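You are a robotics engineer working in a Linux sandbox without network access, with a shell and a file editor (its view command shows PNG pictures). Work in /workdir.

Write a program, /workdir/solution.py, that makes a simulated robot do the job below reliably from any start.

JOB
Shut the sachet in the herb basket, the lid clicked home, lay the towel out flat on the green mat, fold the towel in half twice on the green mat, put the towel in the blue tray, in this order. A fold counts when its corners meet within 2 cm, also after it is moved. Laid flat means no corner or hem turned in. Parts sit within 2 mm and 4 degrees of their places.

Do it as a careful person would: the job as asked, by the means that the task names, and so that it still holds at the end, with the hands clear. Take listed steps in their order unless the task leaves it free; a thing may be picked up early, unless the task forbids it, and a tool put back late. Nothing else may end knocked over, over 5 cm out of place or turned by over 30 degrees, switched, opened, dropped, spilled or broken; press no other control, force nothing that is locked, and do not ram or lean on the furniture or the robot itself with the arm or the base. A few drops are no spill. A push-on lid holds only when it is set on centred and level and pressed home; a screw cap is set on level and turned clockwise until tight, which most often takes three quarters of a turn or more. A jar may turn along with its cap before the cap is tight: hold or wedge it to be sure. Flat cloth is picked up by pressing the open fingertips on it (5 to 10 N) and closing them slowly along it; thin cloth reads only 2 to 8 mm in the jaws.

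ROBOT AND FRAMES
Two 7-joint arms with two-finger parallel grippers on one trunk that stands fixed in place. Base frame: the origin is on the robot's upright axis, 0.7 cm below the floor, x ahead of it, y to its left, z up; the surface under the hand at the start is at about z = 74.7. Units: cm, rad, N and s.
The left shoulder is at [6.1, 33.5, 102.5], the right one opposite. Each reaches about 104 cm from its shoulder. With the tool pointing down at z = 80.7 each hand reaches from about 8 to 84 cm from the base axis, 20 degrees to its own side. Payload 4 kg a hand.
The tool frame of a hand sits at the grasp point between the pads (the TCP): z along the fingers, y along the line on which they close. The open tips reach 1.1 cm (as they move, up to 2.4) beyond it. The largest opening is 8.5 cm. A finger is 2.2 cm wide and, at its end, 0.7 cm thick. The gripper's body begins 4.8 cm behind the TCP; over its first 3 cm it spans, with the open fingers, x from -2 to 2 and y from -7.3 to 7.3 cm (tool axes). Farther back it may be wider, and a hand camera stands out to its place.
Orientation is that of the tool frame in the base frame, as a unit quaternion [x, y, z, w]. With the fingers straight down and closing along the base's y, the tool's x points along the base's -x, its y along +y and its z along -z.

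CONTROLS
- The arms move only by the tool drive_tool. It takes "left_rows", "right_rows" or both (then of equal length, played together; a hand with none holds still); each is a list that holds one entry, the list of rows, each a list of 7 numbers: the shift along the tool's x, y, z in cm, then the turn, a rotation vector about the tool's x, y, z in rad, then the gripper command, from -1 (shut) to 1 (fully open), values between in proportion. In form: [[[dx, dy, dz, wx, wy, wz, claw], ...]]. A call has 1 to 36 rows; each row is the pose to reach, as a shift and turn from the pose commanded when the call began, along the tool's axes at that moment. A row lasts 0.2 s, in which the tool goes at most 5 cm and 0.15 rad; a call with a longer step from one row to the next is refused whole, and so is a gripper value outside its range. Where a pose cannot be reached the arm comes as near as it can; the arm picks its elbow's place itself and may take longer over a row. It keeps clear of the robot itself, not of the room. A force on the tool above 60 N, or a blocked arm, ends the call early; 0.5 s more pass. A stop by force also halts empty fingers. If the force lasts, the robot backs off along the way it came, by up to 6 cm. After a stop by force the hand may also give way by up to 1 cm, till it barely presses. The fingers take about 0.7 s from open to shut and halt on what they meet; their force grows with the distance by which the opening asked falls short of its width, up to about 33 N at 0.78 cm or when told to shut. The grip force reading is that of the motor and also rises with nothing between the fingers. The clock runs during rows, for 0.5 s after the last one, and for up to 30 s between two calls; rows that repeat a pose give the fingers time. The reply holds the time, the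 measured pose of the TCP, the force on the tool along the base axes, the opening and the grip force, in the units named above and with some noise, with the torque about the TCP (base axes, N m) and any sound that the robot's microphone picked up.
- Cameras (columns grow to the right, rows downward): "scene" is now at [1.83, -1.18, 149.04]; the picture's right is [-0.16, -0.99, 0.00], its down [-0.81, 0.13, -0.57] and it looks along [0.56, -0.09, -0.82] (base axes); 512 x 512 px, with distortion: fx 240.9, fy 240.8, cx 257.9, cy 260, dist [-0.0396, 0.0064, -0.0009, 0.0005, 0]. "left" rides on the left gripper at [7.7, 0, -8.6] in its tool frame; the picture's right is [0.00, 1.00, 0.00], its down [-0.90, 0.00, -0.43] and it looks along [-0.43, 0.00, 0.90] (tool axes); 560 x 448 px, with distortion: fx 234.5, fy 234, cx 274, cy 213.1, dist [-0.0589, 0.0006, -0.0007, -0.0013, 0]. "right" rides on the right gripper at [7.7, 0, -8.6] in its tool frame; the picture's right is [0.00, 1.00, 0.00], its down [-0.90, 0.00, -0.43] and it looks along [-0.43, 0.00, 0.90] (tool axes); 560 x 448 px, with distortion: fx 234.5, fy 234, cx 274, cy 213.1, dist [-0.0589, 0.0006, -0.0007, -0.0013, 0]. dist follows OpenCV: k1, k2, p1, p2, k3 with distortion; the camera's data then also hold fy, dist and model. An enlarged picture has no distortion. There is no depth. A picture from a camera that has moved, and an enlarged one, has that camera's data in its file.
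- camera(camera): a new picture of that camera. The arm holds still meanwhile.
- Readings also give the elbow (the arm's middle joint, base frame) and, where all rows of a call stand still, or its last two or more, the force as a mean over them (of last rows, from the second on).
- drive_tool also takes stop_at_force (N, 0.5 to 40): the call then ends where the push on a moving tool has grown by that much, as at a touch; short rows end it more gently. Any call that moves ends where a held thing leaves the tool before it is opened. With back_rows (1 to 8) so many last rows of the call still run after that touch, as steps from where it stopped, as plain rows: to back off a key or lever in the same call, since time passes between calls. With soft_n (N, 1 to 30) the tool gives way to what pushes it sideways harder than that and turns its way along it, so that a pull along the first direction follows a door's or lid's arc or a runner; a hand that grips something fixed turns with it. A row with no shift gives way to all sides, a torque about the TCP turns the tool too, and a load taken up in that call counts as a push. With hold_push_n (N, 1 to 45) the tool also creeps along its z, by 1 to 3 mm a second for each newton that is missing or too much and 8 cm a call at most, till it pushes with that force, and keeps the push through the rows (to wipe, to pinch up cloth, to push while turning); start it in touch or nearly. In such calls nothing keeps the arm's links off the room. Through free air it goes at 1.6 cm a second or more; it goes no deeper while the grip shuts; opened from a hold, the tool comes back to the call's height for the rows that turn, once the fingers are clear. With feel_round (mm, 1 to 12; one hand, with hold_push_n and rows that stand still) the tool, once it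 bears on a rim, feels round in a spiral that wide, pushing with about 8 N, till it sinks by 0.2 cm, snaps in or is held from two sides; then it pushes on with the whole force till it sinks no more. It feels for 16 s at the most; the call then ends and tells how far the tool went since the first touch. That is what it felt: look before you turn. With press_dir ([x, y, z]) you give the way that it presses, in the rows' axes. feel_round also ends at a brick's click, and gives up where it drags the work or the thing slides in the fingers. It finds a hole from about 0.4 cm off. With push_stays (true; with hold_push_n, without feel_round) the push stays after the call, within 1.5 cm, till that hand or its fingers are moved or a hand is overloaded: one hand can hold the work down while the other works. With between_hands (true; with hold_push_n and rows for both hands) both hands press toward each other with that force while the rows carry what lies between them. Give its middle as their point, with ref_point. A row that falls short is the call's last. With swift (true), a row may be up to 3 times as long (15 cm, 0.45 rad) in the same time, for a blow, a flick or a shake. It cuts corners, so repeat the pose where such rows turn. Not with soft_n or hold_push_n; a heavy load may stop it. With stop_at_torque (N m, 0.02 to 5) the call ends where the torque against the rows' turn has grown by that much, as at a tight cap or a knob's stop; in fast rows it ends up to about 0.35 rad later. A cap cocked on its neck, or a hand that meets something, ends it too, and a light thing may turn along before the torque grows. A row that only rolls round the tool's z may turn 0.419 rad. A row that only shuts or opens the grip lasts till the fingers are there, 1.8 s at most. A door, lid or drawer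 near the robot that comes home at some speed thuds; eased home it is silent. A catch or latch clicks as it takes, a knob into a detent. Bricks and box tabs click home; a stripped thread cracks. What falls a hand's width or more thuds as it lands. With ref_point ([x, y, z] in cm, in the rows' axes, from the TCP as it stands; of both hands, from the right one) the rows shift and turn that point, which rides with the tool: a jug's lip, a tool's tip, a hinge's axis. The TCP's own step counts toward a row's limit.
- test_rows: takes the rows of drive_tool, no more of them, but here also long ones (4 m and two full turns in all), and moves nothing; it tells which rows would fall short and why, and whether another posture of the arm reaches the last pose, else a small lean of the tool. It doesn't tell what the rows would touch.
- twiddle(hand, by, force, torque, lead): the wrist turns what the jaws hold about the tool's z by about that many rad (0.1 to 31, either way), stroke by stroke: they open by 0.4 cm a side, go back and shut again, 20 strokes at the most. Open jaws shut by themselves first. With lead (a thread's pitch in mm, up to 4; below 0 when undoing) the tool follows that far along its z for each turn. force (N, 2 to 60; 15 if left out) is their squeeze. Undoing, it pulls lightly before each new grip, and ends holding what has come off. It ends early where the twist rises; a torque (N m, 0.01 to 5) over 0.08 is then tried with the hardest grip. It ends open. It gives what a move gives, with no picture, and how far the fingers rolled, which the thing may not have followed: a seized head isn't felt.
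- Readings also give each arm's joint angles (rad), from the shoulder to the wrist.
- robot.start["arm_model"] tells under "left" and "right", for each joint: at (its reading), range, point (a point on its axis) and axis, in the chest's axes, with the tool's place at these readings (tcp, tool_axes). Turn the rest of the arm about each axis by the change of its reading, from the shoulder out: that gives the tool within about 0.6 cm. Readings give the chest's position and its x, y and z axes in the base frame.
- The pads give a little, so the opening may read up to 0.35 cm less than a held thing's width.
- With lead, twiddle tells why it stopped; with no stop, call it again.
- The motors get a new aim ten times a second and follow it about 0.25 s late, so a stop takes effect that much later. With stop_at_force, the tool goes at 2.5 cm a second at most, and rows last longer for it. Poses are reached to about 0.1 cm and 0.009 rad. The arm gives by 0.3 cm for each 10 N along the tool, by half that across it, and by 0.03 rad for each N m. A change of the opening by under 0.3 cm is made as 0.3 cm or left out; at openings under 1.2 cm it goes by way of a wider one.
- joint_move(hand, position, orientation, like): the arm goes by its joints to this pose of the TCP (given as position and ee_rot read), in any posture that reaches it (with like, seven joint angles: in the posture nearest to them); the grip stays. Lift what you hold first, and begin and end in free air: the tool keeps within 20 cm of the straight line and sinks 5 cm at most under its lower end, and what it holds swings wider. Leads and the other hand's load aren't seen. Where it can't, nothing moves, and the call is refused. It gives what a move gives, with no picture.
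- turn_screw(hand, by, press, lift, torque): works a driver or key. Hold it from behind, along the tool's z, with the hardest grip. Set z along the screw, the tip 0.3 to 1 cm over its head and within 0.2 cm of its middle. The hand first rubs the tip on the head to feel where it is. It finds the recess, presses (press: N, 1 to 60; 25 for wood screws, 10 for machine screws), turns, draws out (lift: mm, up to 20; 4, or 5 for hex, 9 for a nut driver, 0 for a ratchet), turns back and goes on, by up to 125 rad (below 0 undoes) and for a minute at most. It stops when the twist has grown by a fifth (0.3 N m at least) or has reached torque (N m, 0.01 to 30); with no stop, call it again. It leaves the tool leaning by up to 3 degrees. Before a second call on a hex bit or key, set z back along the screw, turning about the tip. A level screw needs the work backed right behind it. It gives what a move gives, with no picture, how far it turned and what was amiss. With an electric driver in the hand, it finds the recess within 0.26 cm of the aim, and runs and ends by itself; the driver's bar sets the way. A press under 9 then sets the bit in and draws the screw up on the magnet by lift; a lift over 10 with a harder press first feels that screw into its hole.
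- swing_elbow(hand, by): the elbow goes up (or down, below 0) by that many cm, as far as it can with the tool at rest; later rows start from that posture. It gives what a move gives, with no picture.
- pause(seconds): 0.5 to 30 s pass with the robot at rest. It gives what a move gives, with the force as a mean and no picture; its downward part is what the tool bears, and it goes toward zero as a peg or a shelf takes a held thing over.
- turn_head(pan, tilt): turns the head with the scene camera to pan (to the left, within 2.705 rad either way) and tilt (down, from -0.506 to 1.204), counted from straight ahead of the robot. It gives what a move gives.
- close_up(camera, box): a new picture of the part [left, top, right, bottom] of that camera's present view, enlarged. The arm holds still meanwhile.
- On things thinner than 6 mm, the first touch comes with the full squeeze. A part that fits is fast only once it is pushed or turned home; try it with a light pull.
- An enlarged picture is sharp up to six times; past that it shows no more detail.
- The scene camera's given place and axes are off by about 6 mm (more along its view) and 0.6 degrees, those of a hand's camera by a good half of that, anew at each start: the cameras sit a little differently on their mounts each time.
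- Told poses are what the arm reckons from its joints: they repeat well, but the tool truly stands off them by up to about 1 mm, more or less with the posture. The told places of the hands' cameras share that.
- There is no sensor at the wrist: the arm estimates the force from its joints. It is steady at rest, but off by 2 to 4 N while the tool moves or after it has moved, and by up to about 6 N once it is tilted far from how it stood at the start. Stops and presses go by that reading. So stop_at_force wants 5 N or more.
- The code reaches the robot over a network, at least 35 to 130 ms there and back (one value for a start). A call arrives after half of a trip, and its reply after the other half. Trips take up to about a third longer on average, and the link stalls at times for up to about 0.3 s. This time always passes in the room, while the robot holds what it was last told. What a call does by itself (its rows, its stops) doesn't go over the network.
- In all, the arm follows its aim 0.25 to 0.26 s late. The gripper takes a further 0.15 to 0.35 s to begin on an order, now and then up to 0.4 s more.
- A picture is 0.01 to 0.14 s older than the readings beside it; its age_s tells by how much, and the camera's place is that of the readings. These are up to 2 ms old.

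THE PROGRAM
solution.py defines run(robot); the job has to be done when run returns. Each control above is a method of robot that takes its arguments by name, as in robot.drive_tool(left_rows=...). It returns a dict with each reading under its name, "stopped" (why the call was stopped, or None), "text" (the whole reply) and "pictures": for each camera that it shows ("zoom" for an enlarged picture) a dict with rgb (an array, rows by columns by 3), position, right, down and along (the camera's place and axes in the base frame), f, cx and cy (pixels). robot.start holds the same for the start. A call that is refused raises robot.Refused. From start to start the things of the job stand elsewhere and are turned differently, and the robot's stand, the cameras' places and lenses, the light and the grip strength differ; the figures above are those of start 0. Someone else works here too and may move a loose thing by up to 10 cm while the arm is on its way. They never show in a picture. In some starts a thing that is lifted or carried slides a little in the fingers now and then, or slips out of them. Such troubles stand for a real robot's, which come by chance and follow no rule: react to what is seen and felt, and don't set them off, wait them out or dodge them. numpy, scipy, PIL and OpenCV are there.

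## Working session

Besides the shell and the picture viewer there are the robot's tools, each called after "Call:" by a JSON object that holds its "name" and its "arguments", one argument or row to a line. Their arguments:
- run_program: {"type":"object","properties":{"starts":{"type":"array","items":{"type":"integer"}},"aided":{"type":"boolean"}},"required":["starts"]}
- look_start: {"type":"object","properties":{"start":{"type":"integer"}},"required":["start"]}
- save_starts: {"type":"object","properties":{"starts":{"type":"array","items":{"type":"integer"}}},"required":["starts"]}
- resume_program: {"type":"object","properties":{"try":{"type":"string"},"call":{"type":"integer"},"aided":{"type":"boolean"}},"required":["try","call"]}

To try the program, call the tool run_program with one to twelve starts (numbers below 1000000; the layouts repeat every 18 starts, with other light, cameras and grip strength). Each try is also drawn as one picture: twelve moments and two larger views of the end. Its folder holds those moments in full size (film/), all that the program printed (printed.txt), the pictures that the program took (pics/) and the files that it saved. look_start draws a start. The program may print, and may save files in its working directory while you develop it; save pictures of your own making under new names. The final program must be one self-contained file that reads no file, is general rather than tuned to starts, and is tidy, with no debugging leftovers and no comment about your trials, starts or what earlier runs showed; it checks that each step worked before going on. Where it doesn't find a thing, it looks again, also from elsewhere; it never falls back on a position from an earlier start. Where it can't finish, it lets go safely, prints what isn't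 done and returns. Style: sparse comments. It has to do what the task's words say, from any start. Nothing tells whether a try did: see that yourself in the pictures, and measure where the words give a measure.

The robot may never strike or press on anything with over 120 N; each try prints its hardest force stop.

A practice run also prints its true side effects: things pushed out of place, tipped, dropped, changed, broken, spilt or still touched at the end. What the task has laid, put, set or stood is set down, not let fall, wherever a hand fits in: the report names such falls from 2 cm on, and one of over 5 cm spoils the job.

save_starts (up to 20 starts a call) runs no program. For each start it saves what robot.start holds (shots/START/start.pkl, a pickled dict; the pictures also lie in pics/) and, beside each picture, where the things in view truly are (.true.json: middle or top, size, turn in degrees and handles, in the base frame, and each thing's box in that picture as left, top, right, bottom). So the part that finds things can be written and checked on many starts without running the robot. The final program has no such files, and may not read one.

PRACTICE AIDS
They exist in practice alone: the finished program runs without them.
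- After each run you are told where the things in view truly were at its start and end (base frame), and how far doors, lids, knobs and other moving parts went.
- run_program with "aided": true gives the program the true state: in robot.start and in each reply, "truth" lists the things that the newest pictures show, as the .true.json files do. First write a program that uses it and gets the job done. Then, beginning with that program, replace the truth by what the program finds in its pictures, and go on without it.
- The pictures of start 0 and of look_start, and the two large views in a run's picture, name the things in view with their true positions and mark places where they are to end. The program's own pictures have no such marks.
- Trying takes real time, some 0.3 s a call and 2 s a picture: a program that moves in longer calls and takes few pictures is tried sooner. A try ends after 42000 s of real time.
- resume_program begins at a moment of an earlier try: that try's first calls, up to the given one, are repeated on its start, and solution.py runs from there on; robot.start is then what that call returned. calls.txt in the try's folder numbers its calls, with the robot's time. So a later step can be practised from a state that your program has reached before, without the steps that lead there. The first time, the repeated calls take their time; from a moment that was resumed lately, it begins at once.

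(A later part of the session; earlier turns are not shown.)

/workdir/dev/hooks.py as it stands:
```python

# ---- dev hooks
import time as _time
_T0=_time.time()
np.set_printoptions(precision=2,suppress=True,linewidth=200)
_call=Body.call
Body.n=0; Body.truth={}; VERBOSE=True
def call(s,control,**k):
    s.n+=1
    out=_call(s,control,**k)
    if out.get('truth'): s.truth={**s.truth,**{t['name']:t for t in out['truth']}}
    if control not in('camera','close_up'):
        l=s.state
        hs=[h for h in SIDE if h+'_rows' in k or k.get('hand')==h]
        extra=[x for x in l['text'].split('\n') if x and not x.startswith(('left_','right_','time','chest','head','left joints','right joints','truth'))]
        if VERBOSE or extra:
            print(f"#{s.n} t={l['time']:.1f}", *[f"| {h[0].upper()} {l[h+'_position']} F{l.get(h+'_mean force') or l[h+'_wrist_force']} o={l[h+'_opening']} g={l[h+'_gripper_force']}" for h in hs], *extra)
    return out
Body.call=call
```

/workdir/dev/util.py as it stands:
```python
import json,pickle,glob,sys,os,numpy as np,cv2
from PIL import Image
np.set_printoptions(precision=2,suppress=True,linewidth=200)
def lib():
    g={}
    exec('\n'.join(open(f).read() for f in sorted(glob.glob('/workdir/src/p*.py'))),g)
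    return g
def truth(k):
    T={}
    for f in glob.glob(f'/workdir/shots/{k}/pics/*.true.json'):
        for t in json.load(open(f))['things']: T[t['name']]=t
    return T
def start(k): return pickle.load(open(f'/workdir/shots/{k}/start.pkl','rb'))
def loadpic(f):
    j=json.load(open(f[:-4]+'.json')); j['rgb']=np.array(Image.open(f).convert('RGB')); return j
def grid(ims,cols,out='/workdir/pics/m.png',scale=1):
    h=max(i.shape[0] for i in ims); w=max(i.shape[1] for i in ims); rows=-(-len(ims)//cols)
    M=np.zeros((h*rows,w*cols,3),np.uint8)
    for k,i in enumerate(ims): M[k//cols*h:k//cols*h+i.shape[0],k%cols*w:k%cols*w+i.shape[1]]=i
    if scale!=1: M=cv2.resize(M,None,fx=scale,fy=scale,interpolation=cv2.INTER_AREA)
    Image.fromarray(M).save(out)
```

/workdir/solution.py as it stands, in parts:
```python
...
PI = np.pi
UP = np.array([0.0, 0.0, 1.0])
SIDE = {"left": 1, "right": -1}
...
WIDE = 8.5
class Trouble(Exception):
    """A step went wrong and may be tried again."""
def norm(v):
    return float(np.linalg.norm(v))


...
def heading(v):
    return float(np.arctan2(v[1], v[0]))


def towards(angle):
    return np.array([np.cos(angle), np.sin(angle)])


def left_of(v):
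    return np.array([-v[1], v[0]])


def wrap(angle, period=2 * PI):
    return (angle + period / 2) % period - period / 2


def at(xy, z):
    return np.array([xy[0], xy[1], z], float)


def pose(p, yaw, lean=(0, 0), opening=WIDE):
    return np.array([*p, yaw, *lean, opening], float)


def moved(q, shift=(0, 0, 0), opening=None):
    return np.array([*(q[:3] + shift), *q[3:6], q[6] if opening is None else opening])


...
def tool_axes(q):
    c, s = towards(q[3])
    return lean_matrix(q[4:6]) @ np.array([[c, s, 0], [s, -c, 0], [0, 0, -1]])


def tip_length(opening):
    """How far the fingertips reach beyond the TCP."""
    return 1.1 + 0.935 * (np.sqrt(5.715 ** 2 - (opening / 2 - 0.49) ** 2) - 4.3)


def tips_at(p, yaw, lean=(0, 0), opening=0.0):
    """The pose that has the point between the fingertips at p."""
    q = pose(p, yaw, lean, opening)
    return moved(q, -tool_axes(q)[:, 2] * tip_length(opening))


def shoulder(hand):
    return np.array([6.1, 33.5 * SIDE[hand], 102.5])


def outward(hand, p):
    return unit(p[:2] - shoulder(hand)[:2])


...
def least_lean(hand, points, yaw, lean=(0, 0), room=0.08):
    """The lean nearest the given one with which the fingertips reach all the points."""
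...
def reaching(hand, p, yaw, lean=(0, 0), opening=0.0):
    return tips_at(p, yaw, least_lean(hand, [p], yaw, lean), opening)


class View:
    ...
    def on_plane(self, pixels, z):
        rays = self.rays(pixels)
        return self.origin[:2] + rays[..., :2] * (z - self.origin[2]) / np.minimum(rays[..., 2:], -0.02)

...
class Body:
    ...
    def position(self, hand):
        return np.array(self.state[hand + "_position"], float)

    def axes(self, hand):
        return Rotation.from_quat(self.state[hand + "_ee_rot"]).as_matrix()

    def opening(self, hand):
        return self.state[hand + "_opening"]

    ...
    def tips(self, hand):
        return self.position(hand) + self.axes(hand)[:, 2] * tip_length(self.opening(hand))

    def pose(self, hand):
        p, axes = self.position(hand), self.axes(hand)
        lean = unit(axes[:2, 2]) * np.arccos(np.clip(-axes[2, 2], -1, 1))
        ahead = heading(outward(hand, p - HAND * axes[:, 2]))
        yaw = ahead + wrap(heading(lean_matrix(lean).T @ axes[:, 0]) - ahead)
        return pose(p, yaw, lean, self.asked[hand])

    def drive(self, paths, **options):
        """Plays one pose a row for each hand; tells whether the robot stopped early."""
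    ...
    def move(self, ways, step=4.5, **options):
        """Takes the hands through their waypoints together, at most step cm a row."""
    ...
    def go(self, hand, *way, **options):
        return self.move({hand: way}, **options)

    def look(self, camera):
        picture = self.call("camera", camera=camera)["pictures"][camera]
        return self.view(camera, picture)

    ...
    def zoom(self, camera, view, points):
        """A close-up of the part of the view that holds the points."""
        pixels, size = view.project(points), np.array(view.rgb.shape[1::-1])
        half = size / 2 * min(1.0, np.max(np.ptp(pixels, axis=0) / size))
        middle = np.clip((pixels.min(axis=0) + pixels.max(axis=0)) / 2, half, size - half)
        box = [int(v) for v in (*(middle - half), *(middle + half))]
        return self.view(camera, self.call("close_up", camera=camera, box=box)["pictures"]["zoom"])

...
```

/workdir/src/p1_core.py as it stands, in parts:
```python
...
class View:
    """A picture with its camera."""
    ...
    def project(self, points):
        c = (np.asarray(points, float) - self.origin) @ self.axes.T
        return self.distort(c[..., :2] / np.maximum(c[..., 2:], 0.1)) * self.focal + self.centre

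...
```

```bash
cd /workdir && ls runs/028_start0/pics/*right.png runs/026_start3/pics/*right.png; cat > /tmp/a.py <<'EOF'
import sys; sys.path.insert(0,'dev')
from util import *
globals().update(lib())
ims=[]
for k,h in ((3,'right'),(5,'left')):
    s=start(k); v=View(s['pictures'][h]); R=Rotation.from_quat(s[h+'_ee_rot']).as_matrix(); p=np.array(s[h+'_position']); w=s[h+'_opening']
    im=cv2.resize((255*(v.rgb[220:340,130:430]/255)**0.6).astype(np.uint8),None,fx=4,fy=4,interpolation=cv2.INTER_CUBIC)
    for sg in (1,-1):
        P=[[1.1,sg*(w/2+.65),0],[1.1,sg*(w/2+.65),1.1],[1.1,sg*w/2,1.1],[-1.1,sg*w/2,1.1],[-1.1,sg*w/2,-2.6]]
        uv=(v.project(p+np.array(P)@R.T)+0.5-[130,220])*4-0.5
        cv2.polylines(im,[uv.round().astype(np.int32)],False,(255,255,0))
    ims.append(im)
grid(ims,1)
EOF
python3 /tmp/a.py
```

```text
runs/026_start3/pics/000_right.png
runs/026_start3/pics/007_right.png
runs/026_start3/pics/010_right.png
runs/028_start0/pics/012_right.png
runs/028_start0/pics/014_right.png
runs/028_start0/pics/016_right.png
runs/028_start0/pics/018_right.png
runs/028_start0/pics/029_right.png
runs/028_start0/pics/032_right.png
runs/028_start0/pics/037_right.png
runs/028_start0/pics/040_right.png
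runs/028_start0/pics/046_right.png
runs/028_start0/pics/049_right.png
runs/028_start0/pics/054_right.png
```

View /workdir/pics/m.png

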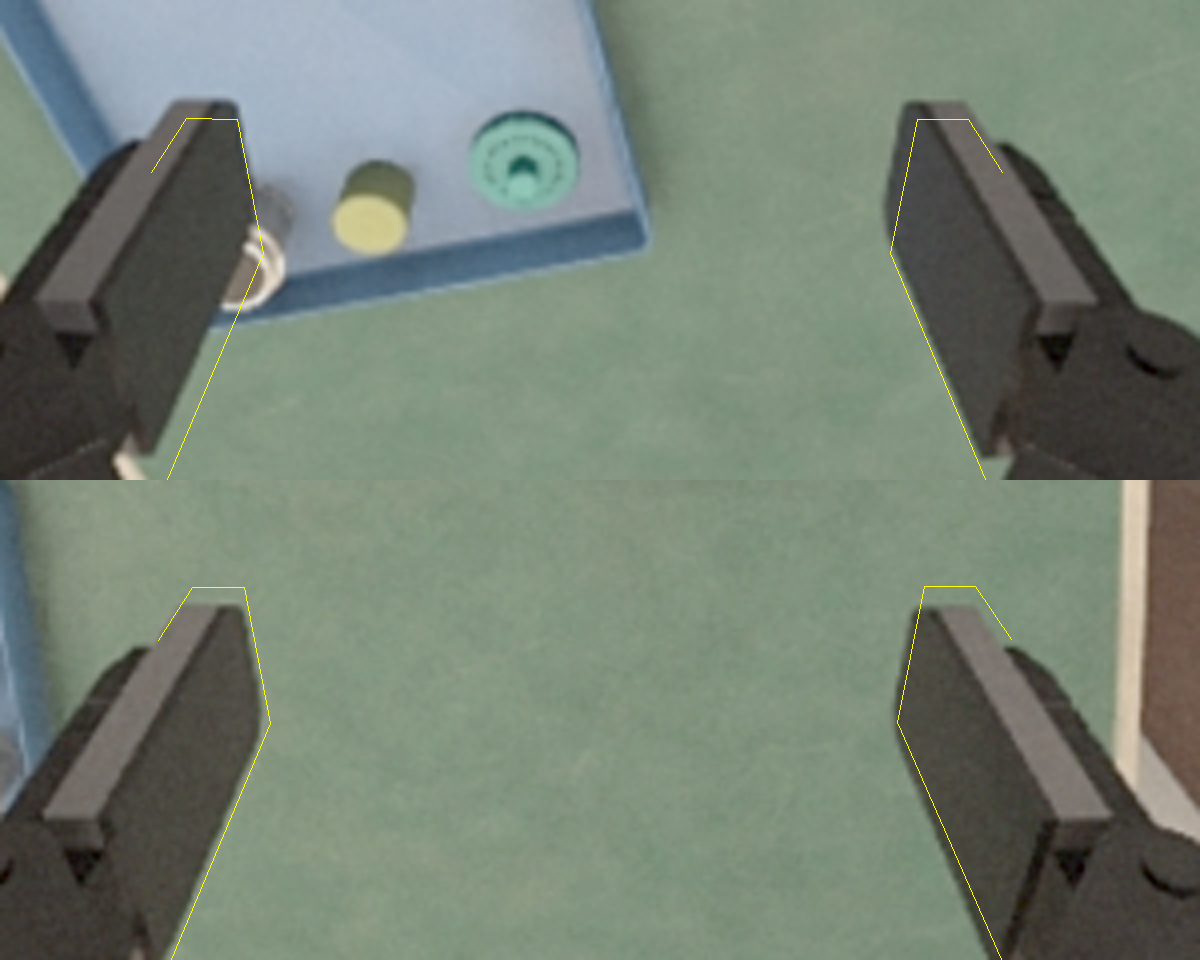

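```bash
cd /workdir && cat > src/p2_vision.py <<'EOF'


TRAY_SIZE, TRAY_RIM, TRAY_FLOOR = np.array([36.0, 26.0]), 3.5, 0.4
PROFILES = {  # (radius, height over the foot) of what makes a part's outline
    "sachet": [(1.4, 0.0), (1.83, 0.45), (1.83, 2.75), (1.4, 3.2)],
    "lid": [(2.73, 0.0), (2.73, 1.0), (0.8, 2.7)],
    "basket": [(2.7, 3.3), (2.7, 3.6), (2.4, 4.4)],
}
COMPASS = towards(np.linspace(0, 2 * PI, 48, endpoint=False)).T


def tints(rgb):
    logs = np.log(cv2.GaussianBlur(rgb.astype(np.float32), (0, 0), 0.8) + 6)
    return logs[..., 0] - logs[..., 1], logs[..., 2] - logs[..., 1]


def colours(rgb):
    """A mask for each thing's colour; the mat serves as the white balance."""
    red, blue = tints(rgb)
    mat = (red < -0.08) & (blue + red / 2 < -0.15) & (abs(blue - red - 0.05) < 0.25)
    if mat.mean() > 0.05:
        red = red - np.clip(np.median(red[mat]) + 0.27, -0.12, 0.12)
        blue = blue - np.clip(np.median(blue[mat]) + 0.19, -0.12, 0.12)
    cool, green = blue - red, -blue - red / 2
    return {
        "mat": (abs(cool - 0.05) < 0.22) & (green > 0.18),
        "tray": (cool > 0.24) & (green < 0.13),
        "towel": (red > 0.12) & (blue > -0.11 - 0.15 * red),
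        "sachet": (cool < -0.2) & (green > 0.27),
        "lid": (cool > 0.25) & (green > 0.13),
        "basket": (cool < 0.2) & (green < 0.19) & (red < 0.25),
    }


def blobs(mask, speck=3):
    """Outer contours in pixels, the largest first."""
    kernel = cv2.getStructuringElement(cv2.MORPH_ELLIPSE, (speck, speck))
    mask = cv2.morphologyEx(ndimage.binary_fill_holes(mask).astype(np.uint8), cv2.MORPH_OPEN, kernel)
    contours, _ = cv2.findContours(mask, cv2.RETR_EXTERNAL, cv2.CHAIN_APPROX_NONE)
    return [c[:, 0].astype(float) for c in sorted(contours, key=cv2.contourArea, reverse=True) if len(c) > 12]


def area(polygon):
    return cv2.contourArea(np.float32(polygon))


def depth_in(polygon, p):
    return cv2.pointPolygonTest(np.float32(polygon), (float(p[0]), float(p[1])), True)


def bounding_box(polygon):
    """Middle, long axis and size of the smallest rectangle round the polygon."""
    middle, size, degrees = cv2.minAreaRect(np.float32(polygon))
    axis = towards(np.radians(degrees) + (PI / 2 if size[0] < size[1] else 0))
    return np.array(middle), axis, np.array(sorted(size, reverse=True))


def rectangle(middle, axis, size):
    return np.array([middle + axis * a * size[0] / 2 + left_of(axis) * b * size[1] / 2
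                     for a, b in ((1, 1), (-1, 1), (-1, -1), (1, -1))])


def fit_solid(view, pixels, solid, guess):
    """Fits a convex solid's outline to a blob; gives its parameters and the misfit in cm."""
    seen = (pixels @ COMPASS.T).max(axis=0) + 0.4
    pixel = (solid(guess).mean(axis=0) - view.origin) @ view.axes[2] / view.focal[0]
    fit = least_squares(lambda x: (view.project(solid(x)) @ COMPASS.T).max(axis=0) - seen, guess,
                        loss="soft_l1", max_nfev=30)
    return fit.x, np.percentile(abs(fit.fun), 75) * abs(pixel)


def part_solid(name, foot):
    return np.concatenate([np.c_[COMPASS * r, np.full(len(COMPASS), h)] for r, h in PROFILES[name]]) + foot


def find_part(view, name, z, near, within, tolerance, any_height=False):
    """The middle of the part's foot, or None."""
    masks = colours(view.rgb)
    mask = masks[name] | masks["sachet"] if name == "basket" else masks[name]
    radius, height = PROFILES[name][1]
    best, least = None, tolerance
    for pixels in blobs(mask, 5)[:25]:
        polygon = view.on_plane(pixels, z + height)
        middle = polygon.mean(axis=0)
        if norm(middle - near[:2]) < within and 0.5 < area(polygon) / (PI * radius ** 2) < 3.5:
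            x, misfit = fit_solid(view, pixels, lambda x: part_solid(name, [*x, z][:3]),
                                  at(middle, z) if any_height else middle)
            if misfit < least:
                best, least = np.array([*x, z][:3]), misfit
    return best


def find_mat(view, z):
    masks = colours(view.rgb)
    polygons = [view.on_plane(p, z) for p in blobs(masks["mat"], 5)[:6]]
    polygons = [p for p in polygons if area(p) > 150 and np.abs(p).max() < 150]
    if not polygons or area(polygons[0]) < 1500:
        return None
    return cv2.convexHull(np.float32(np.concatenate(polygons)))[:, 0].astype(float)


def find_tray(view, z, mat):
    """The tray's middle and long axis, or None."""
    def solid(x):
        return np.array([at(p, z + h) for p in rectangle(x[:2], towards(x[2]), TRAY_SIZE) for h in (0.3, TRAY_RIM)])

    masks = colours(view.rgb)
    for pixels in blobs(ndimage.binary_closing(masks["tray"] | masks["lid"]))[:4]:
        middle, axis, size = bounding_box(view.on_plane(pixels, z + TRAY_RIM))
        if depth_in(mat, middle) > 0 and size[1] > 15:
            x, misfit = fit_solid(view, pixels, solid, np.array([*middle, heading(axis)]))
            if misfit < 1.5:
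                return x[:2], towards(x[2])
    return None


def finger_outline(opening):
    """Points on the open fingertips' outline as the hand's camera sees it, in the tool's axes."""
    y, z = opening / 2, tip_length(opening)
    edges = [((1.1, y + 0.65, z - 0.6), (1.1, y + 0.65, z - 0.1)), ((1.1, y + 0.55, z), (1.1, y + 0.15, z)),
             ((0.7, y, z), (-0.7, y, z)), ((-1.1, y, z - 0.4), (-1.1, y, z - 2.8))]
    side = np.concatenate([np.linspace(a, b, 10) for a, b in edges])
    return np.concatenate([side, side * [1, -1, 1]])


def camera_offset(view, fingers):
    """How far the camera truly is from its told place, by where it sees the fingertips against the mat."""
    red, blue = tints(view.rgb)
    green = np.uint8(np.clip(-(red + blue) * 250 + 60, 0, 255))
    _, behind = cv2.threshold(cv2.medianBlur(green, 5), 0, 1, cv2.THRESH_OTSU)
    field = ndimage.distance_transform_edt(behind) - ndimage.distance_transform_edt(1 - behind)

    def misses(x):
        u, v = view.project(fingers - x[:3]).T
        return np.r_[ndimage.map_coordinates(field, [v, u], order=1, mode="nearest") - x[3], x]

    fits = [least_squares(misses, [*shift, 0], loss="soft_l1")
            for shift in itertools.product((-0.3, 0.3), repeat=3)]
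    best = min(fits, key=lambda fit: fit.cost)
    return best.x[:3] if np.percentile(abs(best.fun), 80) < 2.5 else None
EOF
cat > src/p3_basket.py <<'EOF'


class Bench(Body):
    """The robot with what it knows of the mat and the tray."""

    def __init__(self, robot):
        super().__init__(robot)
        self.z = 74.5  # a guess until the mat has been felt
        self.mat = self.tray = self.tray_axis = None

    def rest_pose(self, hand):
        return pose([33, 50 * SIDE[hand], 104], 0.3 * SIDE[hand])

    def park(self, *hands):
        ways = {}
        for hand in hands or SIDE:
            now, rest = self.pose(hand), self.rest_pose(hand)
            if norm(now[:3] - rest[:3]) > 2:
                rise = max(0.0, self.z + 15 - now[2])
                ways[hand] = [reaching(hand, self.tips(hand) + UP * rise, now[3], now[4:6], now[6]), rest]
        if ways:
            self.move(ways)

    def home(self, hand):
        q = self.rest_pose(hand)
        self.call("joint_move", hand=hand, position=q[:3].tolist(), like=[-0.5 * SIDE[hand], 0.2, 0, 1.7, 0, 1.2, 0],
                  orientation=Rotation.from_matrix(tool_axes(q)).as_quat().tolist())

    def scene_views(self, target):
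        """The head camera's view, then others turned about the target."""
        yield self.look("scene")
        for pan in (0, 0.3, -0.3):
            self.call("turn_head", pan=heading(target) + pan, tilt=0.96)
            yield self.look("scene")

    def find_bench(self):
        for view in self.scene_views((60, -10)):
            self.mat = find_mat(view, self.z)
            tray = None if self.mat is None else find_tray(view, self.z, self.mat)
            if tray is not None:
                self.tray, self.tray_axis = tray
                return view
        raise Trouble("the mat and the tray are not to be seen")

    def tray_outline(self):
        return rectangle(self.tray, self.tray_axis, TRAY_SIZE)

    def bare_spot(self, hand, view):
        xs, ys = np.arange(15, 95.0), np.arange(-70, 70.0)
        grid = np.stack([*np.meshgrid(xs, ys), np.full((len(ys), len(xs)), self.z)], -1)
        bare = cv2.remap(np.uint8(colours(view.rgb)["mat"]), np.float32(view.project(grid)), None, cv2.INTER_NEAREST)
        room = ndimage.distance_transform_edt(np.pad(cv2.medianBlur(bare, 3), 1))[1:-1, 1:-1]
        away = np.linalg.norm(grid[..., :2] - shoulder(hand)[:2], axis=-1)
        score = np.where((away > 35) & (away < 76), np.minimum(room, 10) - away / 30, -9)
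        return grid.reshape(-1, 3)[np.argmax(score), :2]

    def calibrate(self, hand, spot):
        """Feels the mat's height and finds how the hand's camera sits on its mount."""
        yaw = heading(outward(hand, spot))
        lean = least_lean(hand, [at(spot, self.z), at(spot, self.z + 12)], yaw)
        self.go(hand, *(tips_at(at(spot, self.z + h), yaw, lean) for h in (12, 2.5)))
        if not self.go(hand, tips_at(at(spot, self.z - 3.5), yaw, lean), step=0.25, stop_at_force=7):
            raise Trouble("the mat wasn't felt")
        self.z = self.tips(hand)[2] - 1.1 * np.sin(norm(lean))
        above = moved(self.pose(hand), UP * 1.0, opening=WIDE)
        self.drive({hand: [moved(above, opening=0), above]})
        fingers = self.position(hand) + finger_outline(self.opening(hand)) @ self.axes(hand).T
        around = fingers + np.array(list(itertools.product((-0.8, 0.8), repeat=3)))[:, None]
        offset = camera_offset(self.zoom(hand, self.look(hand), around.reshape(-1, 3)), fingers)
        if offset is None:
            raise Trouble("the fingertips weren't made out")
        self.mount_error[hand] = self.axes(hand).T @ offset

    def get_ready(self):
        for hand in SIDE:
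            self.home(hand)
        view = self.find_bench()
        for hand in SIDE:
            self.calibrate(hand, self.bare_spot(hand, view))
            self.park(hand)


class BasketWork:
    """The right hand puts the sachet into the basket and presses the lid on."""

    HAND = "right"
    BASKET_HEIGHT, LID_SEAT = 4.4, 3.6

    def __init__(self, bench):
        self.bench = bench
        self.places = {}
        self.yaw, self.lean = 0.0, np.zeros(2)

    @property
    def floor(self):
        return self.bench.z + TRAY_FLOOR

    def over(self, xy, height, opening):
        return tips_at(at(xy, self.floor + height), self.yaw, self.lean, opening)

    def viewpoint(self, xy):
        """Where the fingers go so that the camera looks straight down on xy."""
        q = pose((0, 0, 0), self.yaw, self.lean)
        return xy[:2] - (tool_axes(q) @ [7.7, 0, -10])[:2] + 1.5 * towards(self.yaw)

    def survey(self, *names):
        bench = self.bench
        bench.park()
        view = bench.find_bench()
        around = [at(p, bench.z + 2) for p in rectangle(bench.tray, bench.tray_axis, TRAY_SIZE + 14)]
        view = bench.zoom("scene", view, around)
        self.places = {}
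        ahead = heading(outward(self.HAND, bench.tray))
        for turn in (0, 1.2, -1.2, None):
            for name in set(names) - set(self.places):
                foot = find_part(view, name, self.floor, bench.tray, 32, 0.75)
                if foot is not None:
                    self.places[name] = foot
            if len(self.places) == len(names):
                break
            if turn is None:
                raise Trouble("not found: " + ", ".join(set(names) - set(self.places)))
            bench.go(self.HAND, reaching(self.HAND, at(bench.tray, bench.z + 28), ahead + turn, opening=WIDE))
            view = bench.look(self.HAND)
        middle = np.mean(list(self.places.values()), axis=0)[:2]
        ahead = heading(outward(self.HAND, middle))
        self.yaw = ahead + np.clip(wrap(heading(middle - bench.tray) - ahead), -1.8, 1.8)
        self.lean = least_lean(self.HAND, [p + UP * h for p in self.places.values() for h in (1, 10)], self.yaw)

    def inspect(self, name, height=9.0, opening=WIDE):
        """Looks down on a part from close by, following it if it has been moved."""
        for _ in range(3):
            aim = self.places[name]
            self.bench.go(self.HAND, self.over(self.viewpoint(aim), height, opening))
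            self.view = self.bench.look(self.HAND)
            foot = find_part(self.view, name, self.floor, aim, 14, 0.2, any_height=True)
            if foot is None:
                break
            self.places[name] = foot
            if norm(foot[:2] - aim[:2]) < 1.6:
                return foot
        raise Trouble(f"the {name} isn't where it was")
EOF
cat > dev/b3.py <<'EOF'
def run(robot):
    b=Bench(robot); b.get_ready()
    T=b.truth
    print('z',b.z,T['green mat']['top'],b.mount_error)
    w=BasketWork(b); w.survey('sachet','basket','lid')
    T=b.truth
    print('tray',b.tray,np.degrees(heading(b.tray_axis)),T['blue tray'])
    for n,t in (('sachet','herb sachet'),('basket','herb basket'),('lid','basket lid')):
        c=w.places[n]; f=w.inspect(n); tr=at(b.truth[t]['centre'],b.truth[t]['foot_top_z'][0])
        print(n,'coarse',c-tr,'fine',f-tr)
    print(_time.time()-_T0)
EOF
cat > dev/mk.sh <<'EOF'
#!/bin/bash
cd /workdir; cat src/p*.py dev/hooks.py "$@" > solution.py; python3 -c "import ast;ast.parse(open('solution.py').read())"; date
EOF
chmod +x dev/mk.sh; dev/mk.sh dev/b3.py
```

```text
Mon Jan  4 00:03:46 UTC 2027
```

Call:
{"name": "run_program", "arguments": {
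  "starts": [1,5,10],
  "aided": true
}}

```text
start 1: the program crashed; ended at 24 s after 8 calls; force stops 0; side effects: none; picture: runs/029_start1/film.png
truly, at the start (base frame, cm): herb sachet middle [33.9, -28.2, 76.1], turned 101.0 degrees; basket lid middle [35.7, -35.8, 75.9], turned 101.0 degrees; towel middle [43.0, 25.1, 76.2], its own corners [[53.8, 22.5, 74.6], [47.9, 16.4, 74.4], [45.1, 18.1, 76.0], [43.7, 36.5, 74.4]], 27% lying open; green mat top [61.9, -2.5, 74.1], turned -92.0 degrees; return tray top [46.7, -25.9, 74.5], turned 101.0 degrees; blue tray middle [46.7, -25.9, 75.9], turned 101.0 degrees; herb basket middle [32.3, -21.0, 76.7], turned 101.0 degrees
truly, at the end (base frame, cm): herb sachet middle [33.9, -28.2, 76.1], turned 101.0 degrees; basket lid middle [35.7, -35.8, 75.9], turned 101.0 degrees; towel middle [43.0, 25.1, 76.2], its own corners [[53.8, 22.5, 74.6], [47.9, 16.4, 74.4], [45.1, 18.1, 76.0], [43.7, 36.5, 74.4]], 27% lying open; green mat top [61.9, -2.5, 74.1], turned -92.0 degrees; return tray top [46.7, -25.9, 74.5], turned 101.0 degrees; herb basket middle [32.3, -21.0, 76.7], turned 101.0 degrees; blue tray middle [46.7, -25.9, 75.9], turned 101.0 degrees; pump head middle [54.6, -80.0, 80.9], turned -92.0 degrees
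#1 t=7.7 | L [33.0, 50.04, 103.99] F[0.3, -1.1, -0.4] o=8.53 g=0.0
#2 t=14.9 | R [33.03, -50.04, 104.02] F[1.4, 2.6, 0.6] o=8.53 g=0.1
#4 t=18.6 | L [33.02, 3.03, 79.24] F[0.8, -0.4, 0.9] o=0.0 g=31.2
#5 t=21.7 | L [33.08, 3.13, 76.54] F[-1.2, -0.1, 1.4] o=0.0 g=31.1 stopped in row 13 (left hand): the force on the tool changed by as much as was asked; the commanded pose now lies on the row's line, as far along as the tool got
#6 t=23.8 | L [33.02, 3.11, 77.59] F[-0.3, 0.3, 0.9] o=8.53 g=0.0
Traceback (most recent call last):
  File "solution.py", line 552, in run
    b=Bench(robot); b.get_ready()
                    ~~~~~~~~~~~^^
  File "solution.py", line 468, in get_ready
    self.calibrate(hand, self.bare_spot(hand, view))
    ~~~~~~~~~~~~~~^^^^^^^^^^^^^^^^^^^^^^^^^^^^^^^^^^
  File "solution.py", line 460, in calibrate
    raise Trouble("the fingertips weren't made out")
<run_path>.Trouble: the fingertips weren't made out

start 5: the program crashed; ended at 24 s after 8 calls; force stops 0; side effects: none; picture: runs/029_start5/film.png
truly, at the start (base frame, cm): herb sachet middle [65.0, -36.1, 76.5], turned -7.0 degrees; basket lid middle [57.3, -35.3, 76.2], turned -7.0 degrees; towel middle [41.6, 4.1, 76.8], its own corners [[51.3, 8.1, 75.5], [48.9, -1.1, 74.8], [48.0, 0.7, 77.5], [35.2, 16.4, 75.1]], 24% lying open; green mat top [70.6, -17.7, 74.5], turned -76.0 degrees; return tray top [63.2, -48.9, 74.9], turned -7.0 degrees; blue tray middle [63.2, -48.9, 76.2], turned -7.0 degrees; herb basket middle [72.4, -36.8, 77.1], turned -7.0 degrees
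truly, at the end (base frame, cm): herb sachet middle [65.0, -36.1, 76.5], turned -7.0 degrees; basket lid middle [57.3, -35.3, 76.2], turned -7.0 degrees; towel middle [41.6, 4.1, 76.8], its own corners [[51.3, 8.1, 75.5], [48.9, -1.1, 74.8], [48.0, 0.7, 77.5], [35.2, 16.4, 75.1]], 24% lying open; green mat top [70.6, -17.7, 74.5], turned -76.0 degrees; return tray top [63.2, -48.9, 74.9], turned -7.0 degrees; blue tray middle [63.2, -48.9, 76.2], turned -7.0 degrees
#1 t=6.8 | L [32.98, 49.97, 103.99] F[0.3, 0.0, 1.1] o=8.52 g=0.0
#2 t=15.8 | R [33.01, -50.0, 104.0] F[-0.5, 0.5, -0.1] o=8.52 g=0.0
#4 t=18.9 | L [54.94, 21.09, 79.27] F[-0.3, 0.3, -0.8] o=0.0 g=23.8
#5 t=21.9 | L [55.01, 21.1, 76.86] F[-0.6, -1.1, 1.4] o=0.0 g=23.8 stopped in row 12 (left hand): the force on the tool changed by as much as was asked; the commanded pose now lies on the row's line, as far along as the tool got
#6 t=23.7 | L [54.97, 21.04, 77.88] F[0.7, -1.2, -0.6] o=8.47 g=0.0
Traceback (most recent call last):
  File "solution.py", line 552, in run
    b=Bench(robot); b.get_ready()
                    ~~~~~~~~~~~^^
  File "solution.py", line 468, in get_ready
    self.calibrate(hand, self.bare_spot(hand, view))
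    ~~~~~~~~~~~~~~^^^^^^^^^^^^^^^^^^^^^^^^^^^^^^^^^^
  File "solution.py", line 460, in calibrate
    raise Trouble("the fingertips weren't made out")
<run_path>.Trouble: the fingertips weren't made out

start 10: the program crashed; ended at 23 s after 8 calls; force stops 0; side effects: none; picture: runs/029_start10/film.png
truly, at the start (base frame, cm): herb sachet middle [68.1, -17.1, 76.5], turned -79.0 degrees; basket lid middle [66.4, -9.5, 76.3], turned -79.0 degrees; towel middle [49.7, 31.7, 76.7], its own corners [[61.1, 35.8, 74.8], [57.0, 25.4, 74.8], [54.9, 27.5, 76.5], [44.2, 45.5, 74.8]], 26% lying open; green mat top [67.7, 10.6, 74.5], turned -79.0 degrees; return tray top [55.3, -19.4, 74.9], turned -79.0 degrees; blue tray middle [55.3, -19.4, 76.3], turned -79.0 degrees; herb basket middle [69.8, -24.3, 77.1], turned -79.0 degrees
truly, at the end (base frame, cm): herb sachet middle [68.1, -17.1, 76.5], turned -79.0 degrees; basket lid middle [66.4, -9.5, 76.3], turned -79.0 degrees; towel middle [49.7, 31.7, 76.7], its own corners [[61.1, 35.8, 74.8], [57.0, 25.4, 74.8], [54.9, 27.5, 76.5], [44.2, 45.5, 74.8]], 26% lying open; green mat top [67.7, 10.6, 74.5], turned -79.0 degrees; return tray top [55.3, -19.4, 74.9], turned -79.0 degrees; blue tray middle [55.3, -19.4, 76.3], turned -79.0 degrees
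#1 t=7.8 | L [32.99, 49.98, 103.99] F[1.4, 0.0, 0.3] o=8.51 g=0.1
#2 t=14.8 | R [33.01, -49.98, 103.99] F[0.7, 0.5, 0.4] o=8.51 g=0.1
#4 t=18.1 | L [37.98, 17.01, 79.38] F[0.7, 0.1, -0.1] o=0.0 g=19.9
#5 t=21.2 | L [38.07, 17.01, 76.9] F[-0.2, 0.2, -1.2] o=0.0 g=19.7 stopped in row 13 (left hand): the force on the tool changed by as much as was asked; the commanded pose now lies on the row's line, as far along as the tool got
#6 t=23.0 | L [38.06, 17.07, 77.9] F[0.0, 1.0, -2.3] o=8.51 g=0.1
Traceback (most recent call last):
  File "solution.py", line 552, in run
    b=Bench(robot); b.get_ready()
                    ~~~~~~~~~~~^^
  File "solution.py", line 468, in get_ready
    self.calibrate(hand, self.bare_spot(hand, view))
    ~~~~~~~~~~~~~~^^^^^^^^^^^^^^^^^^^^^^^^^^^^^^^^^^
  File "solution.py", line 460, in calibrate
    raise Trouble("the fingertips weren't made out")
<run_path>.Trouble: the fingertips weren't made out
```

```bash
cd /workdir && cat > /tmp/a.py <<'EOF'
import sys; sys.path.insert(0,'dev')
from util import *
globals().update(lib())
ims=[];ms=[]
for f in sorted(glob.glob('runs/029*/pics/*zoom.png')):
    v=View(loadpic(f))
    red, blue = tints(v.rgb)
    green = np.uint8(np.clip(-(red + blue) * 250 + 60, 0, 255))
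    ims.append(v.rgb); ms.append(np.dstack([green]*3))
grid(ims+ms,3,scale=0.6)
EOF
python3 /tmp/a.py
```

```text
(no output)
```

View /workdir/pics/m.png

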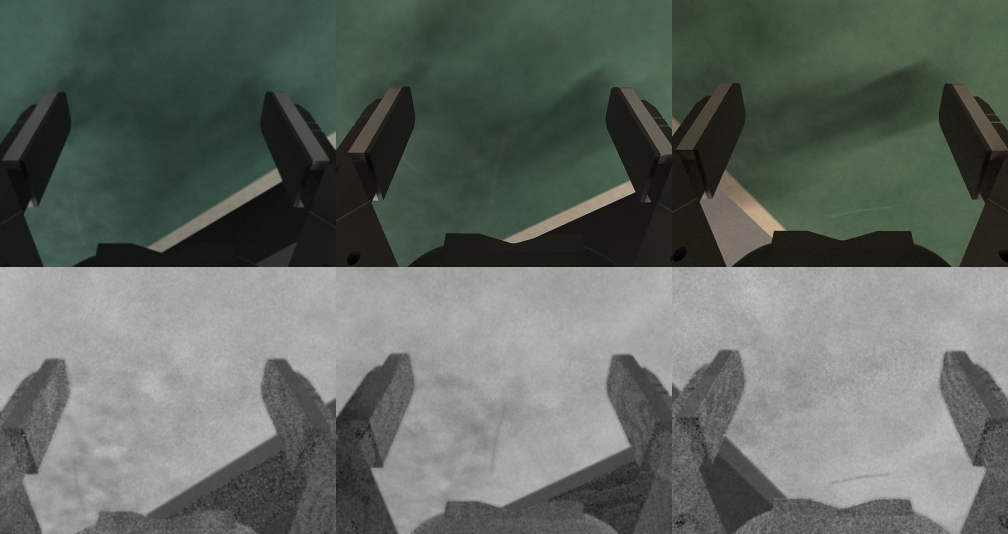

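```bash
cd /workdir && cat >> dev/util.py <<'EOF'
def toolpose(v):
    a=np.radians(25.5); r,d,l=v.axes
    x=-np.sin(a)*l-np.cos(a)*d; z=np.cos(a)*l-np.sin(a)*d
    R=np.array([x,r,z]).T
    return v.origin-R@[7.7,0,-8.6],R
EOF
cat > /tmp/a.py <<'EOF'
import sys; sys.path.insert(0,'dev')
from util import *
globals().update(lib())
ims=[]
for f in sorted(glob.glob('runs/029*/pics/*zoom.png')):
    view=v=View(loadpic(f)); p,R=toolpose(v); print(p,R[:,2],v.focal)
    fingers=p+finger_outline(8.5)@R.T
    red, blue = tints(view.rgb)
    green = np.uint8(np.clip(-(red + blue) * 250 + 60, 0, 255))
    _, behind = cv2.threshold(cv2.medianBlur(green, 5), 0, 1, cv2.THRESH_OTSU)
    field = ndimage.distance_transform_edt(behind) - ndimage.distance_transform_edt(1 - behind)
    def misses(x):
        u, v = view.project(fingers - x[:3]).T
        return np.r_[ndimage.map_coordinates(field, [v, u], order=1, mode="nearest") - x[3], x]
    fits = [least_squares(misses, [*shift, 0], loss="soft_l1") for shift in itertools.product((-0.3, 0.3), repeat=3)]
    best = min(fits, key=lambda fit: fit.cost)
    print(_,best.x,[round(f.cost) for f in fits],np.round(best.fun[:80:3],1))
    im=(255*(v.rgb/255)**0.6).astype(np.uint8)
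    for uv in v.project(fingers-best.x[:3]): cv2.circle(im,tuple(uv.round().astype(int)),1,(255,255,0),-1)
    ims.append(im[100:380])
grid(ims,3)
EOF
python3 /tmp/a.py
```

```text
[33.03  3.25 77.63] [ 0. -0. -1.] [457.4 457.4]
123.0 [ 0.12 -0.18 -0.3   1.64] [175, 173, 175, 173, 175, 173, 173, 182] [ -4.   -3.6  -3.2   0.6   3.    3.    3.4  -1.2  -0.8  -1.5   2.5   2.3   0.  -34.3  -0.6  -1.1   0.7   3.    3.    3.   -3.1  -3.5  -3.4  -0.7   1.    0.7   0.1]
[38.01 17.17 77.96] [ 0.   -0.01 -1.  ] [463.7 463.7]
116.0 [ 0.09  0.18 -0.28  1.15] [119, 125, 119, 119, 125, 119, 119, 123] [-0.6 -0.2 -1.5  1.2  2.6  2.6  2.6 -4.  -4.3 -4.4  0.8  0.9  0.6 -9.5 -0.7 -0.3  0.6  0.6  0.6  0.6 -5.9 -5.4 -6.2 -4.8  1.   0.8  0.7]
[54.92 21.18 77.93] [ 0.  0. -1.] [475.4 475.4]
126.0 [ 0.05  0.01 -0.13 -0.66] [139, 145, 145, 145, 139, 139, 139, 139] [ -0.2  -0.4  -0.3   2.2   2.9   2.9   3.1  -3.6  -2.7  -3.1   3.2   2.7   2.5   2.7  -1.   -0.8  -0.5   0.    0.    0.   -3.7  -4.4  -4.4  -2.    2.5   2.2 -10.9]
```

View /workdir/pics/m.png

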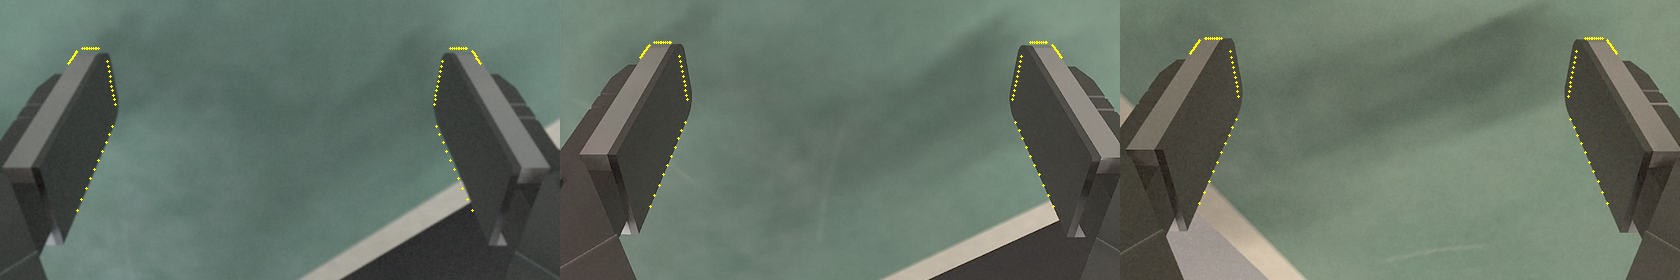

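```bash
cd /workdir && cat > /tmp/a.py <<'EOF'
import sys; sys.path.insert(0,'dev')
from util import *
globals().update(lib())
D=[]
for f in sorted(glob.glob('runs/029*/pics/*zoom.png')):
    view=View(loadpic(f)); p,R=toolpose(view)
    red, blue = tints(view.rgb)
    green = np.uint8(np.clip(-(red + blue) * 250 + 60, 0, 255))
    _, behind = cv2.threshold(cv2.medianBlur(green, 5), 0, 1, cv2.THRESH_OTSU)
    field = ndimage.distance_transform_edt(behind) - ndimage.distance_transform_edt(1 - behind)
    field=ndimage.gaussian_filter(field-np.sign(field)/2,1)
    D.append((view,p,R,field))
def model(s):
    yi,yo,xn,xf=s; z=1.1
    edges = [((xn, yo, z - 0.5), (xn, yo, z - 0.1)), ((xn, yo-.1, z), (xn, yi + 0.2, z)),
             ((0.7, yi, z), (-0.7, yi, z)), ((-xf, yi, z - 0.4), (-xf, yi, z - 2.2))]
    side = np.concatenate([np.linspace(a, b, 10) for a, b in edges])
    return np.concatenate([side, side * [1, -1, 1]])
for yi in (4.15,4.25):
    def res(x):
        out=[]
        for k,(view,p,R,field) in enumerate(D):
            u,v=view.project(p+(model([yi,x[0],x[1],x[1]])-x[2+3*k:5+3*k])@R.T).T
            out.append(ndimage.map_coordinates(field,[v,u],order=1,mode='nearest'))
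        return np.concatenate(out)
    r=least_squares(res,[4.9,1.1]+[0]*9,loss='soft_l1'); print(yi,r.x,np.percentile(abs(r.fun),[50,80,95]))
EOF
python3 /tmp/a.py
```

```text
4.15 [ 4.93  0.93  0.03  0.    0.48 -0.12 -0.21  0.31 -0.11 -0.03  0.14] [0.4  0.81 1.22]
4.25 [ 5.05  0.95  0.22  0.    0.26  0.06 -0.21  0.08  0.07 -0.03 -0.09] [0.4  0.82 1.27]
```

```bash
cd /workdir && python3 - <<'EOF'
s=open('src/p2_vision.py').read()
old=s[s.index("    edges = [((1.1"):s.index("    side = np.conc")]
s=s.replace(old,"""    edges = [((0.95, y + 0.8, z - 0.5), (0.95, y + 0.8, z - 0.1)), ((0.95, y + 0.7, z), (0.95, y + 0.2, z)),
             ((0.7, y, z), (-0.7, y, z)), ((-0.95, y, z - 0.4), (-0.95, y, z - 2.2))]
""")
s=s.replace("""    field = ndimage.distance_transform_edt(behind) - ndimage.distance_transform_edt(1 - behind)
""","""    field = ndimage.distance_transform_edt(behind) - ndimage.distance_transform_edt(1 - behind)
    field = ndimage.gaussian_filter(field - np.sign(field) / 2, 1)
""")
s=s.replace("""        u, v = view.project(fingers - x[:3]).T
        return np.r_[ndimage.map_coordinates(field, [v, u], order=1, mode="nearest") - x[3], x]

    fits = [least_squares(misses, [*shift, 0], loss="soft_l1")
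            for shift in itertools.product((-0.3, 0.3), repeat=3)]
    best = min(fits, key=lambda fit: fit.cost)
    return best.x[:3] if np.percentile(abs(best.fun), 80) < 2.5 else None""","""        u, v = view.project(fingers - offset).T
        return np.r_[ndimage.map_coordinates(field, [v, u], order=1, mode="nearest"), offset]

    fits = [least_squares(misses, guess, loss="soft_l1") for guess in itertools.product((-0.3, 0.3), repeat=3)]
    best = min(fits, key=lambda fit: fit.cost)
    return best.x if np.percentile(abs(best.fun), 75) < 3.5 else None""").replace("    def misses(x):\n        u, v","    def misses(offset):\n        u, v")
open('src/p2_vision.py','w').write(s)
s=open('dev/b3.py').read()
s=s.replace("print(n,'coarse',c-tr,'fine',f-tr)","print(n,'coarse',c-tr,'fine(tool)',b.axes('right').T@(f-tr))").replace("def run(robot):","VERBOSE=False\ndef run(robot):")
s=s.replace("T['blue tray'])","T['blue tray']['centre'],T['blue tray']['yaw'])")
open('dev/b3.py','w').write(s)
s=open('dev/hooks.py').read()
s=s.replace("*extra)","*[e[:150] for e in extra])")
open('dev/hooks.py','w').write(s)
EOF
dev/mk.sh dev/b3.py
```

```text
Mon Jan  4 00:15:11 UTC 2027
```

Call:
{"name": "run_program", "arguments": {
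  "starts": [1,5,10],
  "aided": true
}}

```text
start 1: the program ran to its end; ended at 47 s after 23 calls; force stops 0; side effects: none; picture: runs/030_start1/film.png
truly, at the start (base frame, cm): herb sachet middle [33.9, -28.2, 76.1], turned 101.0 degrees; basket lid middle [35.7, -35.8, 75.9], turned 101.0 degrees; towel middle [43.0, 25.1, 76.2], its own corners [[53.8, 22.5, 74.6], [47.9, 16.4, 74.4], [45.1, 18.1, 76.0], [43.7, 36.5, 74.4]], 27% lying open; green mat top [61.9, -2.5, 74.1], turned -92.0 degrees; return tray top [46.7, -25.9, 74.5], turned 101.0 degrees; blue tray middle [46.7, -25.9, 75.9], turned 101.0 degrees; herb basket middle [32.3, -21.0, 76.7], turned 101.0 degrees
truly, at the end (base frame, cm): herb sachet middle [33.9, -28.2, 76.1], turned 101.0 degrees; basket lid middle [35.7, -35.8, 75.9], turned 101.0 degrees; towel middle [43.0, 25.1, 76.2], its own corners [[53.8, 22.5, 74.6], [47.9, 16.4, 74.4], [45.1, 18.1, 76.0], [43.7, 36.5, 74.4]], 27% lying open; green mat top [61.9, -2.5, 74.1], turned -92.0 degrees; return tray top [46.7, -25.9, 74.5], turned 101.0 degrees; herb basket middle [32.3, -21.0, 76.7], turned 101.0 degrees; blue tray middle [46.7, -25.9, 75.9], turned 101.0 degrees
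#5 t=21.7 | L [33.08, 3.13, 76.54] F[-1.2, -0.1, 1.4] o=0.0 g=31.1 stopped in row 13 (left hand): the force on the tool changed by as much as was asked; the commanded pose now lies on the row's line, as far along as t
#11 t=35.0 | R [33.07, -5.0, 76.54] F[2.0, 1.6, 0.6] o=0.0 g=33.2 stopped in row 13 (right hand): the force on the tool changed by as much as was asked; the commanded pose now lies on the row's line, as far along as 
z 74.13665675916974 [61.9, -2.5, 74.1] {'left': array([0.35, 0.09, 0.25]), 'right': array([-0.16, -0.19,  0.13]), 'scene': array([0., 0., 0.])}
tray [ 47.16 -25.38] 11.457383578563665 [46.7, -25.9, 75.9] 101.0
sachet coarse [0.29 0.28 0.04] fine(tool) [ 0.06 -0.05 -0.09]
basket coarse [-0.11  0.34  0.04] fine(tool) [ 0.1   0.05 -0.61]
lid coarse [0.16 0.47 0.04] fine(tool) [ 0.08  0.01 -0.45]
43.614487409591675

start 5: the program crashed; ended at 46 s after 25 calls; force stops 0; side effects: none; picture: runs/030_start5/film.png
truly, at the start (base frame, cm): herb sachet middle [65.0, -36.1, 76.5], turned -7.0 degrees; basket lid middle [57.3, -35.3, 76.2], turned -7.0 degrees; towel middle [41.6, 4.1, 76.8], its own corners [[51.3, 8.1, 75.5], [48.9, -1.1, 74.8], [48.0, 0.7, 77.5], [35.2, 16.4, 75.1]], 24% lying open; green mat top [70.6, -17.7, 74.5], turned -76.0 degrees; return tray top [63.2, -48.9, 74.9], turned -7.0 degrees; blue tray middle [63.2, -48.9, 76.2], turned -7.0 degrees; herb basket middle [72.4, -36.8, 77.1], turned -7.0 degrees
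truly, at the end (base frame, cm): herb sachet middle [65.0, -36.1, 76.5], turned -7.0 degrees; basket lid middle [57.3, -35.3, 76.2], turned -7.0 degrees; towel middle [41.6, 4.1, 76.8], its own corners [[51.3, 8.1, 75.5], [48.9, -1.1, 74.8], [48.0, 0.7, 77.5], [35.2, 16.4, 75.1]], 24% lying open; green mat top [70.6, -17.7, 74.5], turned -76.0 degrees; return tray top [63.2, -48.9, 74.9], turned -7.0 degrees; blue tray middle [63.2, -48.9, 76.2], turned -7.0 degrees; herb basket middle [72.4, -36.8, 77.1], turned -7.0 degrees
#5 t=22.1 | L [54.98, 21.04, 76.86] F[0.1, -1.1, 1.5] o=0.0 g=23.7 stopped in row 14 (left hand): the force on the tool changed by as much as was asked; the commanded pose now lies on the row's line, as far along as t
#11 t=33.2 | R [40.96, -20.98, 76.87] F[-0.3, -1.5, -0.3] o=0.0 g=23.7 stopped in row 12 (right hand): the force on the tool changed by as much as was asked; the commanded pose now lies on the row's line, as far along as 
z 74.46665676455295 [70.6, -17.7, 74.5] {'left': array([0.13, 0.09, 0.04]), 'right': array([0.2 , 0.21, 0.29]), 'scene': array([0., 0., 0.])}
tray [ 62.25 -48.49] 83.36493896589253 [63.2, -48.9, 76.2] -7.0
sachet coarse [-0.77  0.28 -0.03] fine(tool) [-0.03  0.03  0.24]
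basket coarse [ 0.1   0.03 -0.03] fine(tool) [ 0.05  0.04 -0.3 ]
Traceback (most recent call last):
  File "solution.py", line 560, in run
    c=w.places[n]; f=w.inspect(n); tr=at(b.truth[t]['centre'],b.truth[t]['foot_top_z'][0])
                     ~~~~~~~~~^^^
  File "solution.py", line 531, in inspect
    raise Trouble(f"the {name} isn't where it was")
<run_path>.Trouble: the lid isn't where it was

start 10: the program ran to its end; ended at 49 s after 25 calls; force stops 0; side effects: none; picture: runs/030_start10/film.png
truly, at the start (base frame, cm): herb sachet middle [68.1, -17.1, 76.5], turned -79.0 degrees; basket lid middle [66.4, -9.5, 76.3], turned -79.0 degrees; towel middle [49.7, 31.7, 76.7], its own corners [[61.1, 35.8, 74.8], [57.0, 25.4, 74.8], [54.9, 27.5, 76.5], [44.2, 45.5, 74.8]], 26% lying open; green mat top [67.7, 10.6, 74.5], turned -79.0 degrees; return tray top [55.3, -19.4, 74.9], turned -79.0 degrees; blue tray middle [55.3, -19.4, 76.3], turned -79.0 degrees; herb basket middle [69.8, -24.3, 77.1], turned -79.0 degrees
truly, at the end (base frame, cm): herb sachet middle [68.1, -17.1, 76.5], turned -79.0 degrees; basket lid middle [66.4, -9.5, 76.3], turned -79.0 degrees; towel middle [49.7, 31.7, 76.7], its own corners [[61.1, 35.8, 74.8], [57.0, 25.4, 74.8], [54.9, 27.5, 76.5], [44.2, 45.5, 74.8]], 26% lying open; green mat top [67.7, 10.6, 74.5], turned -79.0 degrees; return tray top [55.3, -19.4, 74.9], turned -79.0 degrees; blue tray middle [55.3, -19.4, 76.3], turned -79.0 degrees; herb basket middle [69.8, -24.3, 77.1], turned -79.0 degrees
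#5 t=21.2 | L [38.05, 17.02, 76.9] F[1.0, 0.5, -0.9] o=0.0 g=19.6 stopped in row 13 (left hand): the force on the tool changed by as much as was asked; the commanded pose now lies on the row's line, as far along as t
#11 t=33.8 | R [40.95, 2.01, 76.89] F[1.8, 0.5, 3.5] o=0.0 g=21.7 stopped in row 13 (right hand): the force on the tool changed by as much as was asked; the commanded pose now lies on the row's line, as far along as 
z 74.4866567589681 [67.7, 10.6, 74.5] {'left': array([ 0.16, -0.15,  0.12]), 'right': array([ 0.17,  0.03, -0.2 ]), 'scene': array([0., 0., 0.])}
tray [ 56.04 -19.37] 11.112133597798804 [55.3, -19.4, 76.3] -79.0
sachet coarse [ 0.69 -0.18 -0.01] fine(tool) [0.1  0.17 0.09]
basket coarse [-2.7   7.6  -0.01] fine(tool) [ 0.14  0.21 -0.42]
lid coarse [ 0.48 -0.17 -0.01] fine(tool) [ 0.15  0.11 -0.49]
44.86069083213806
```

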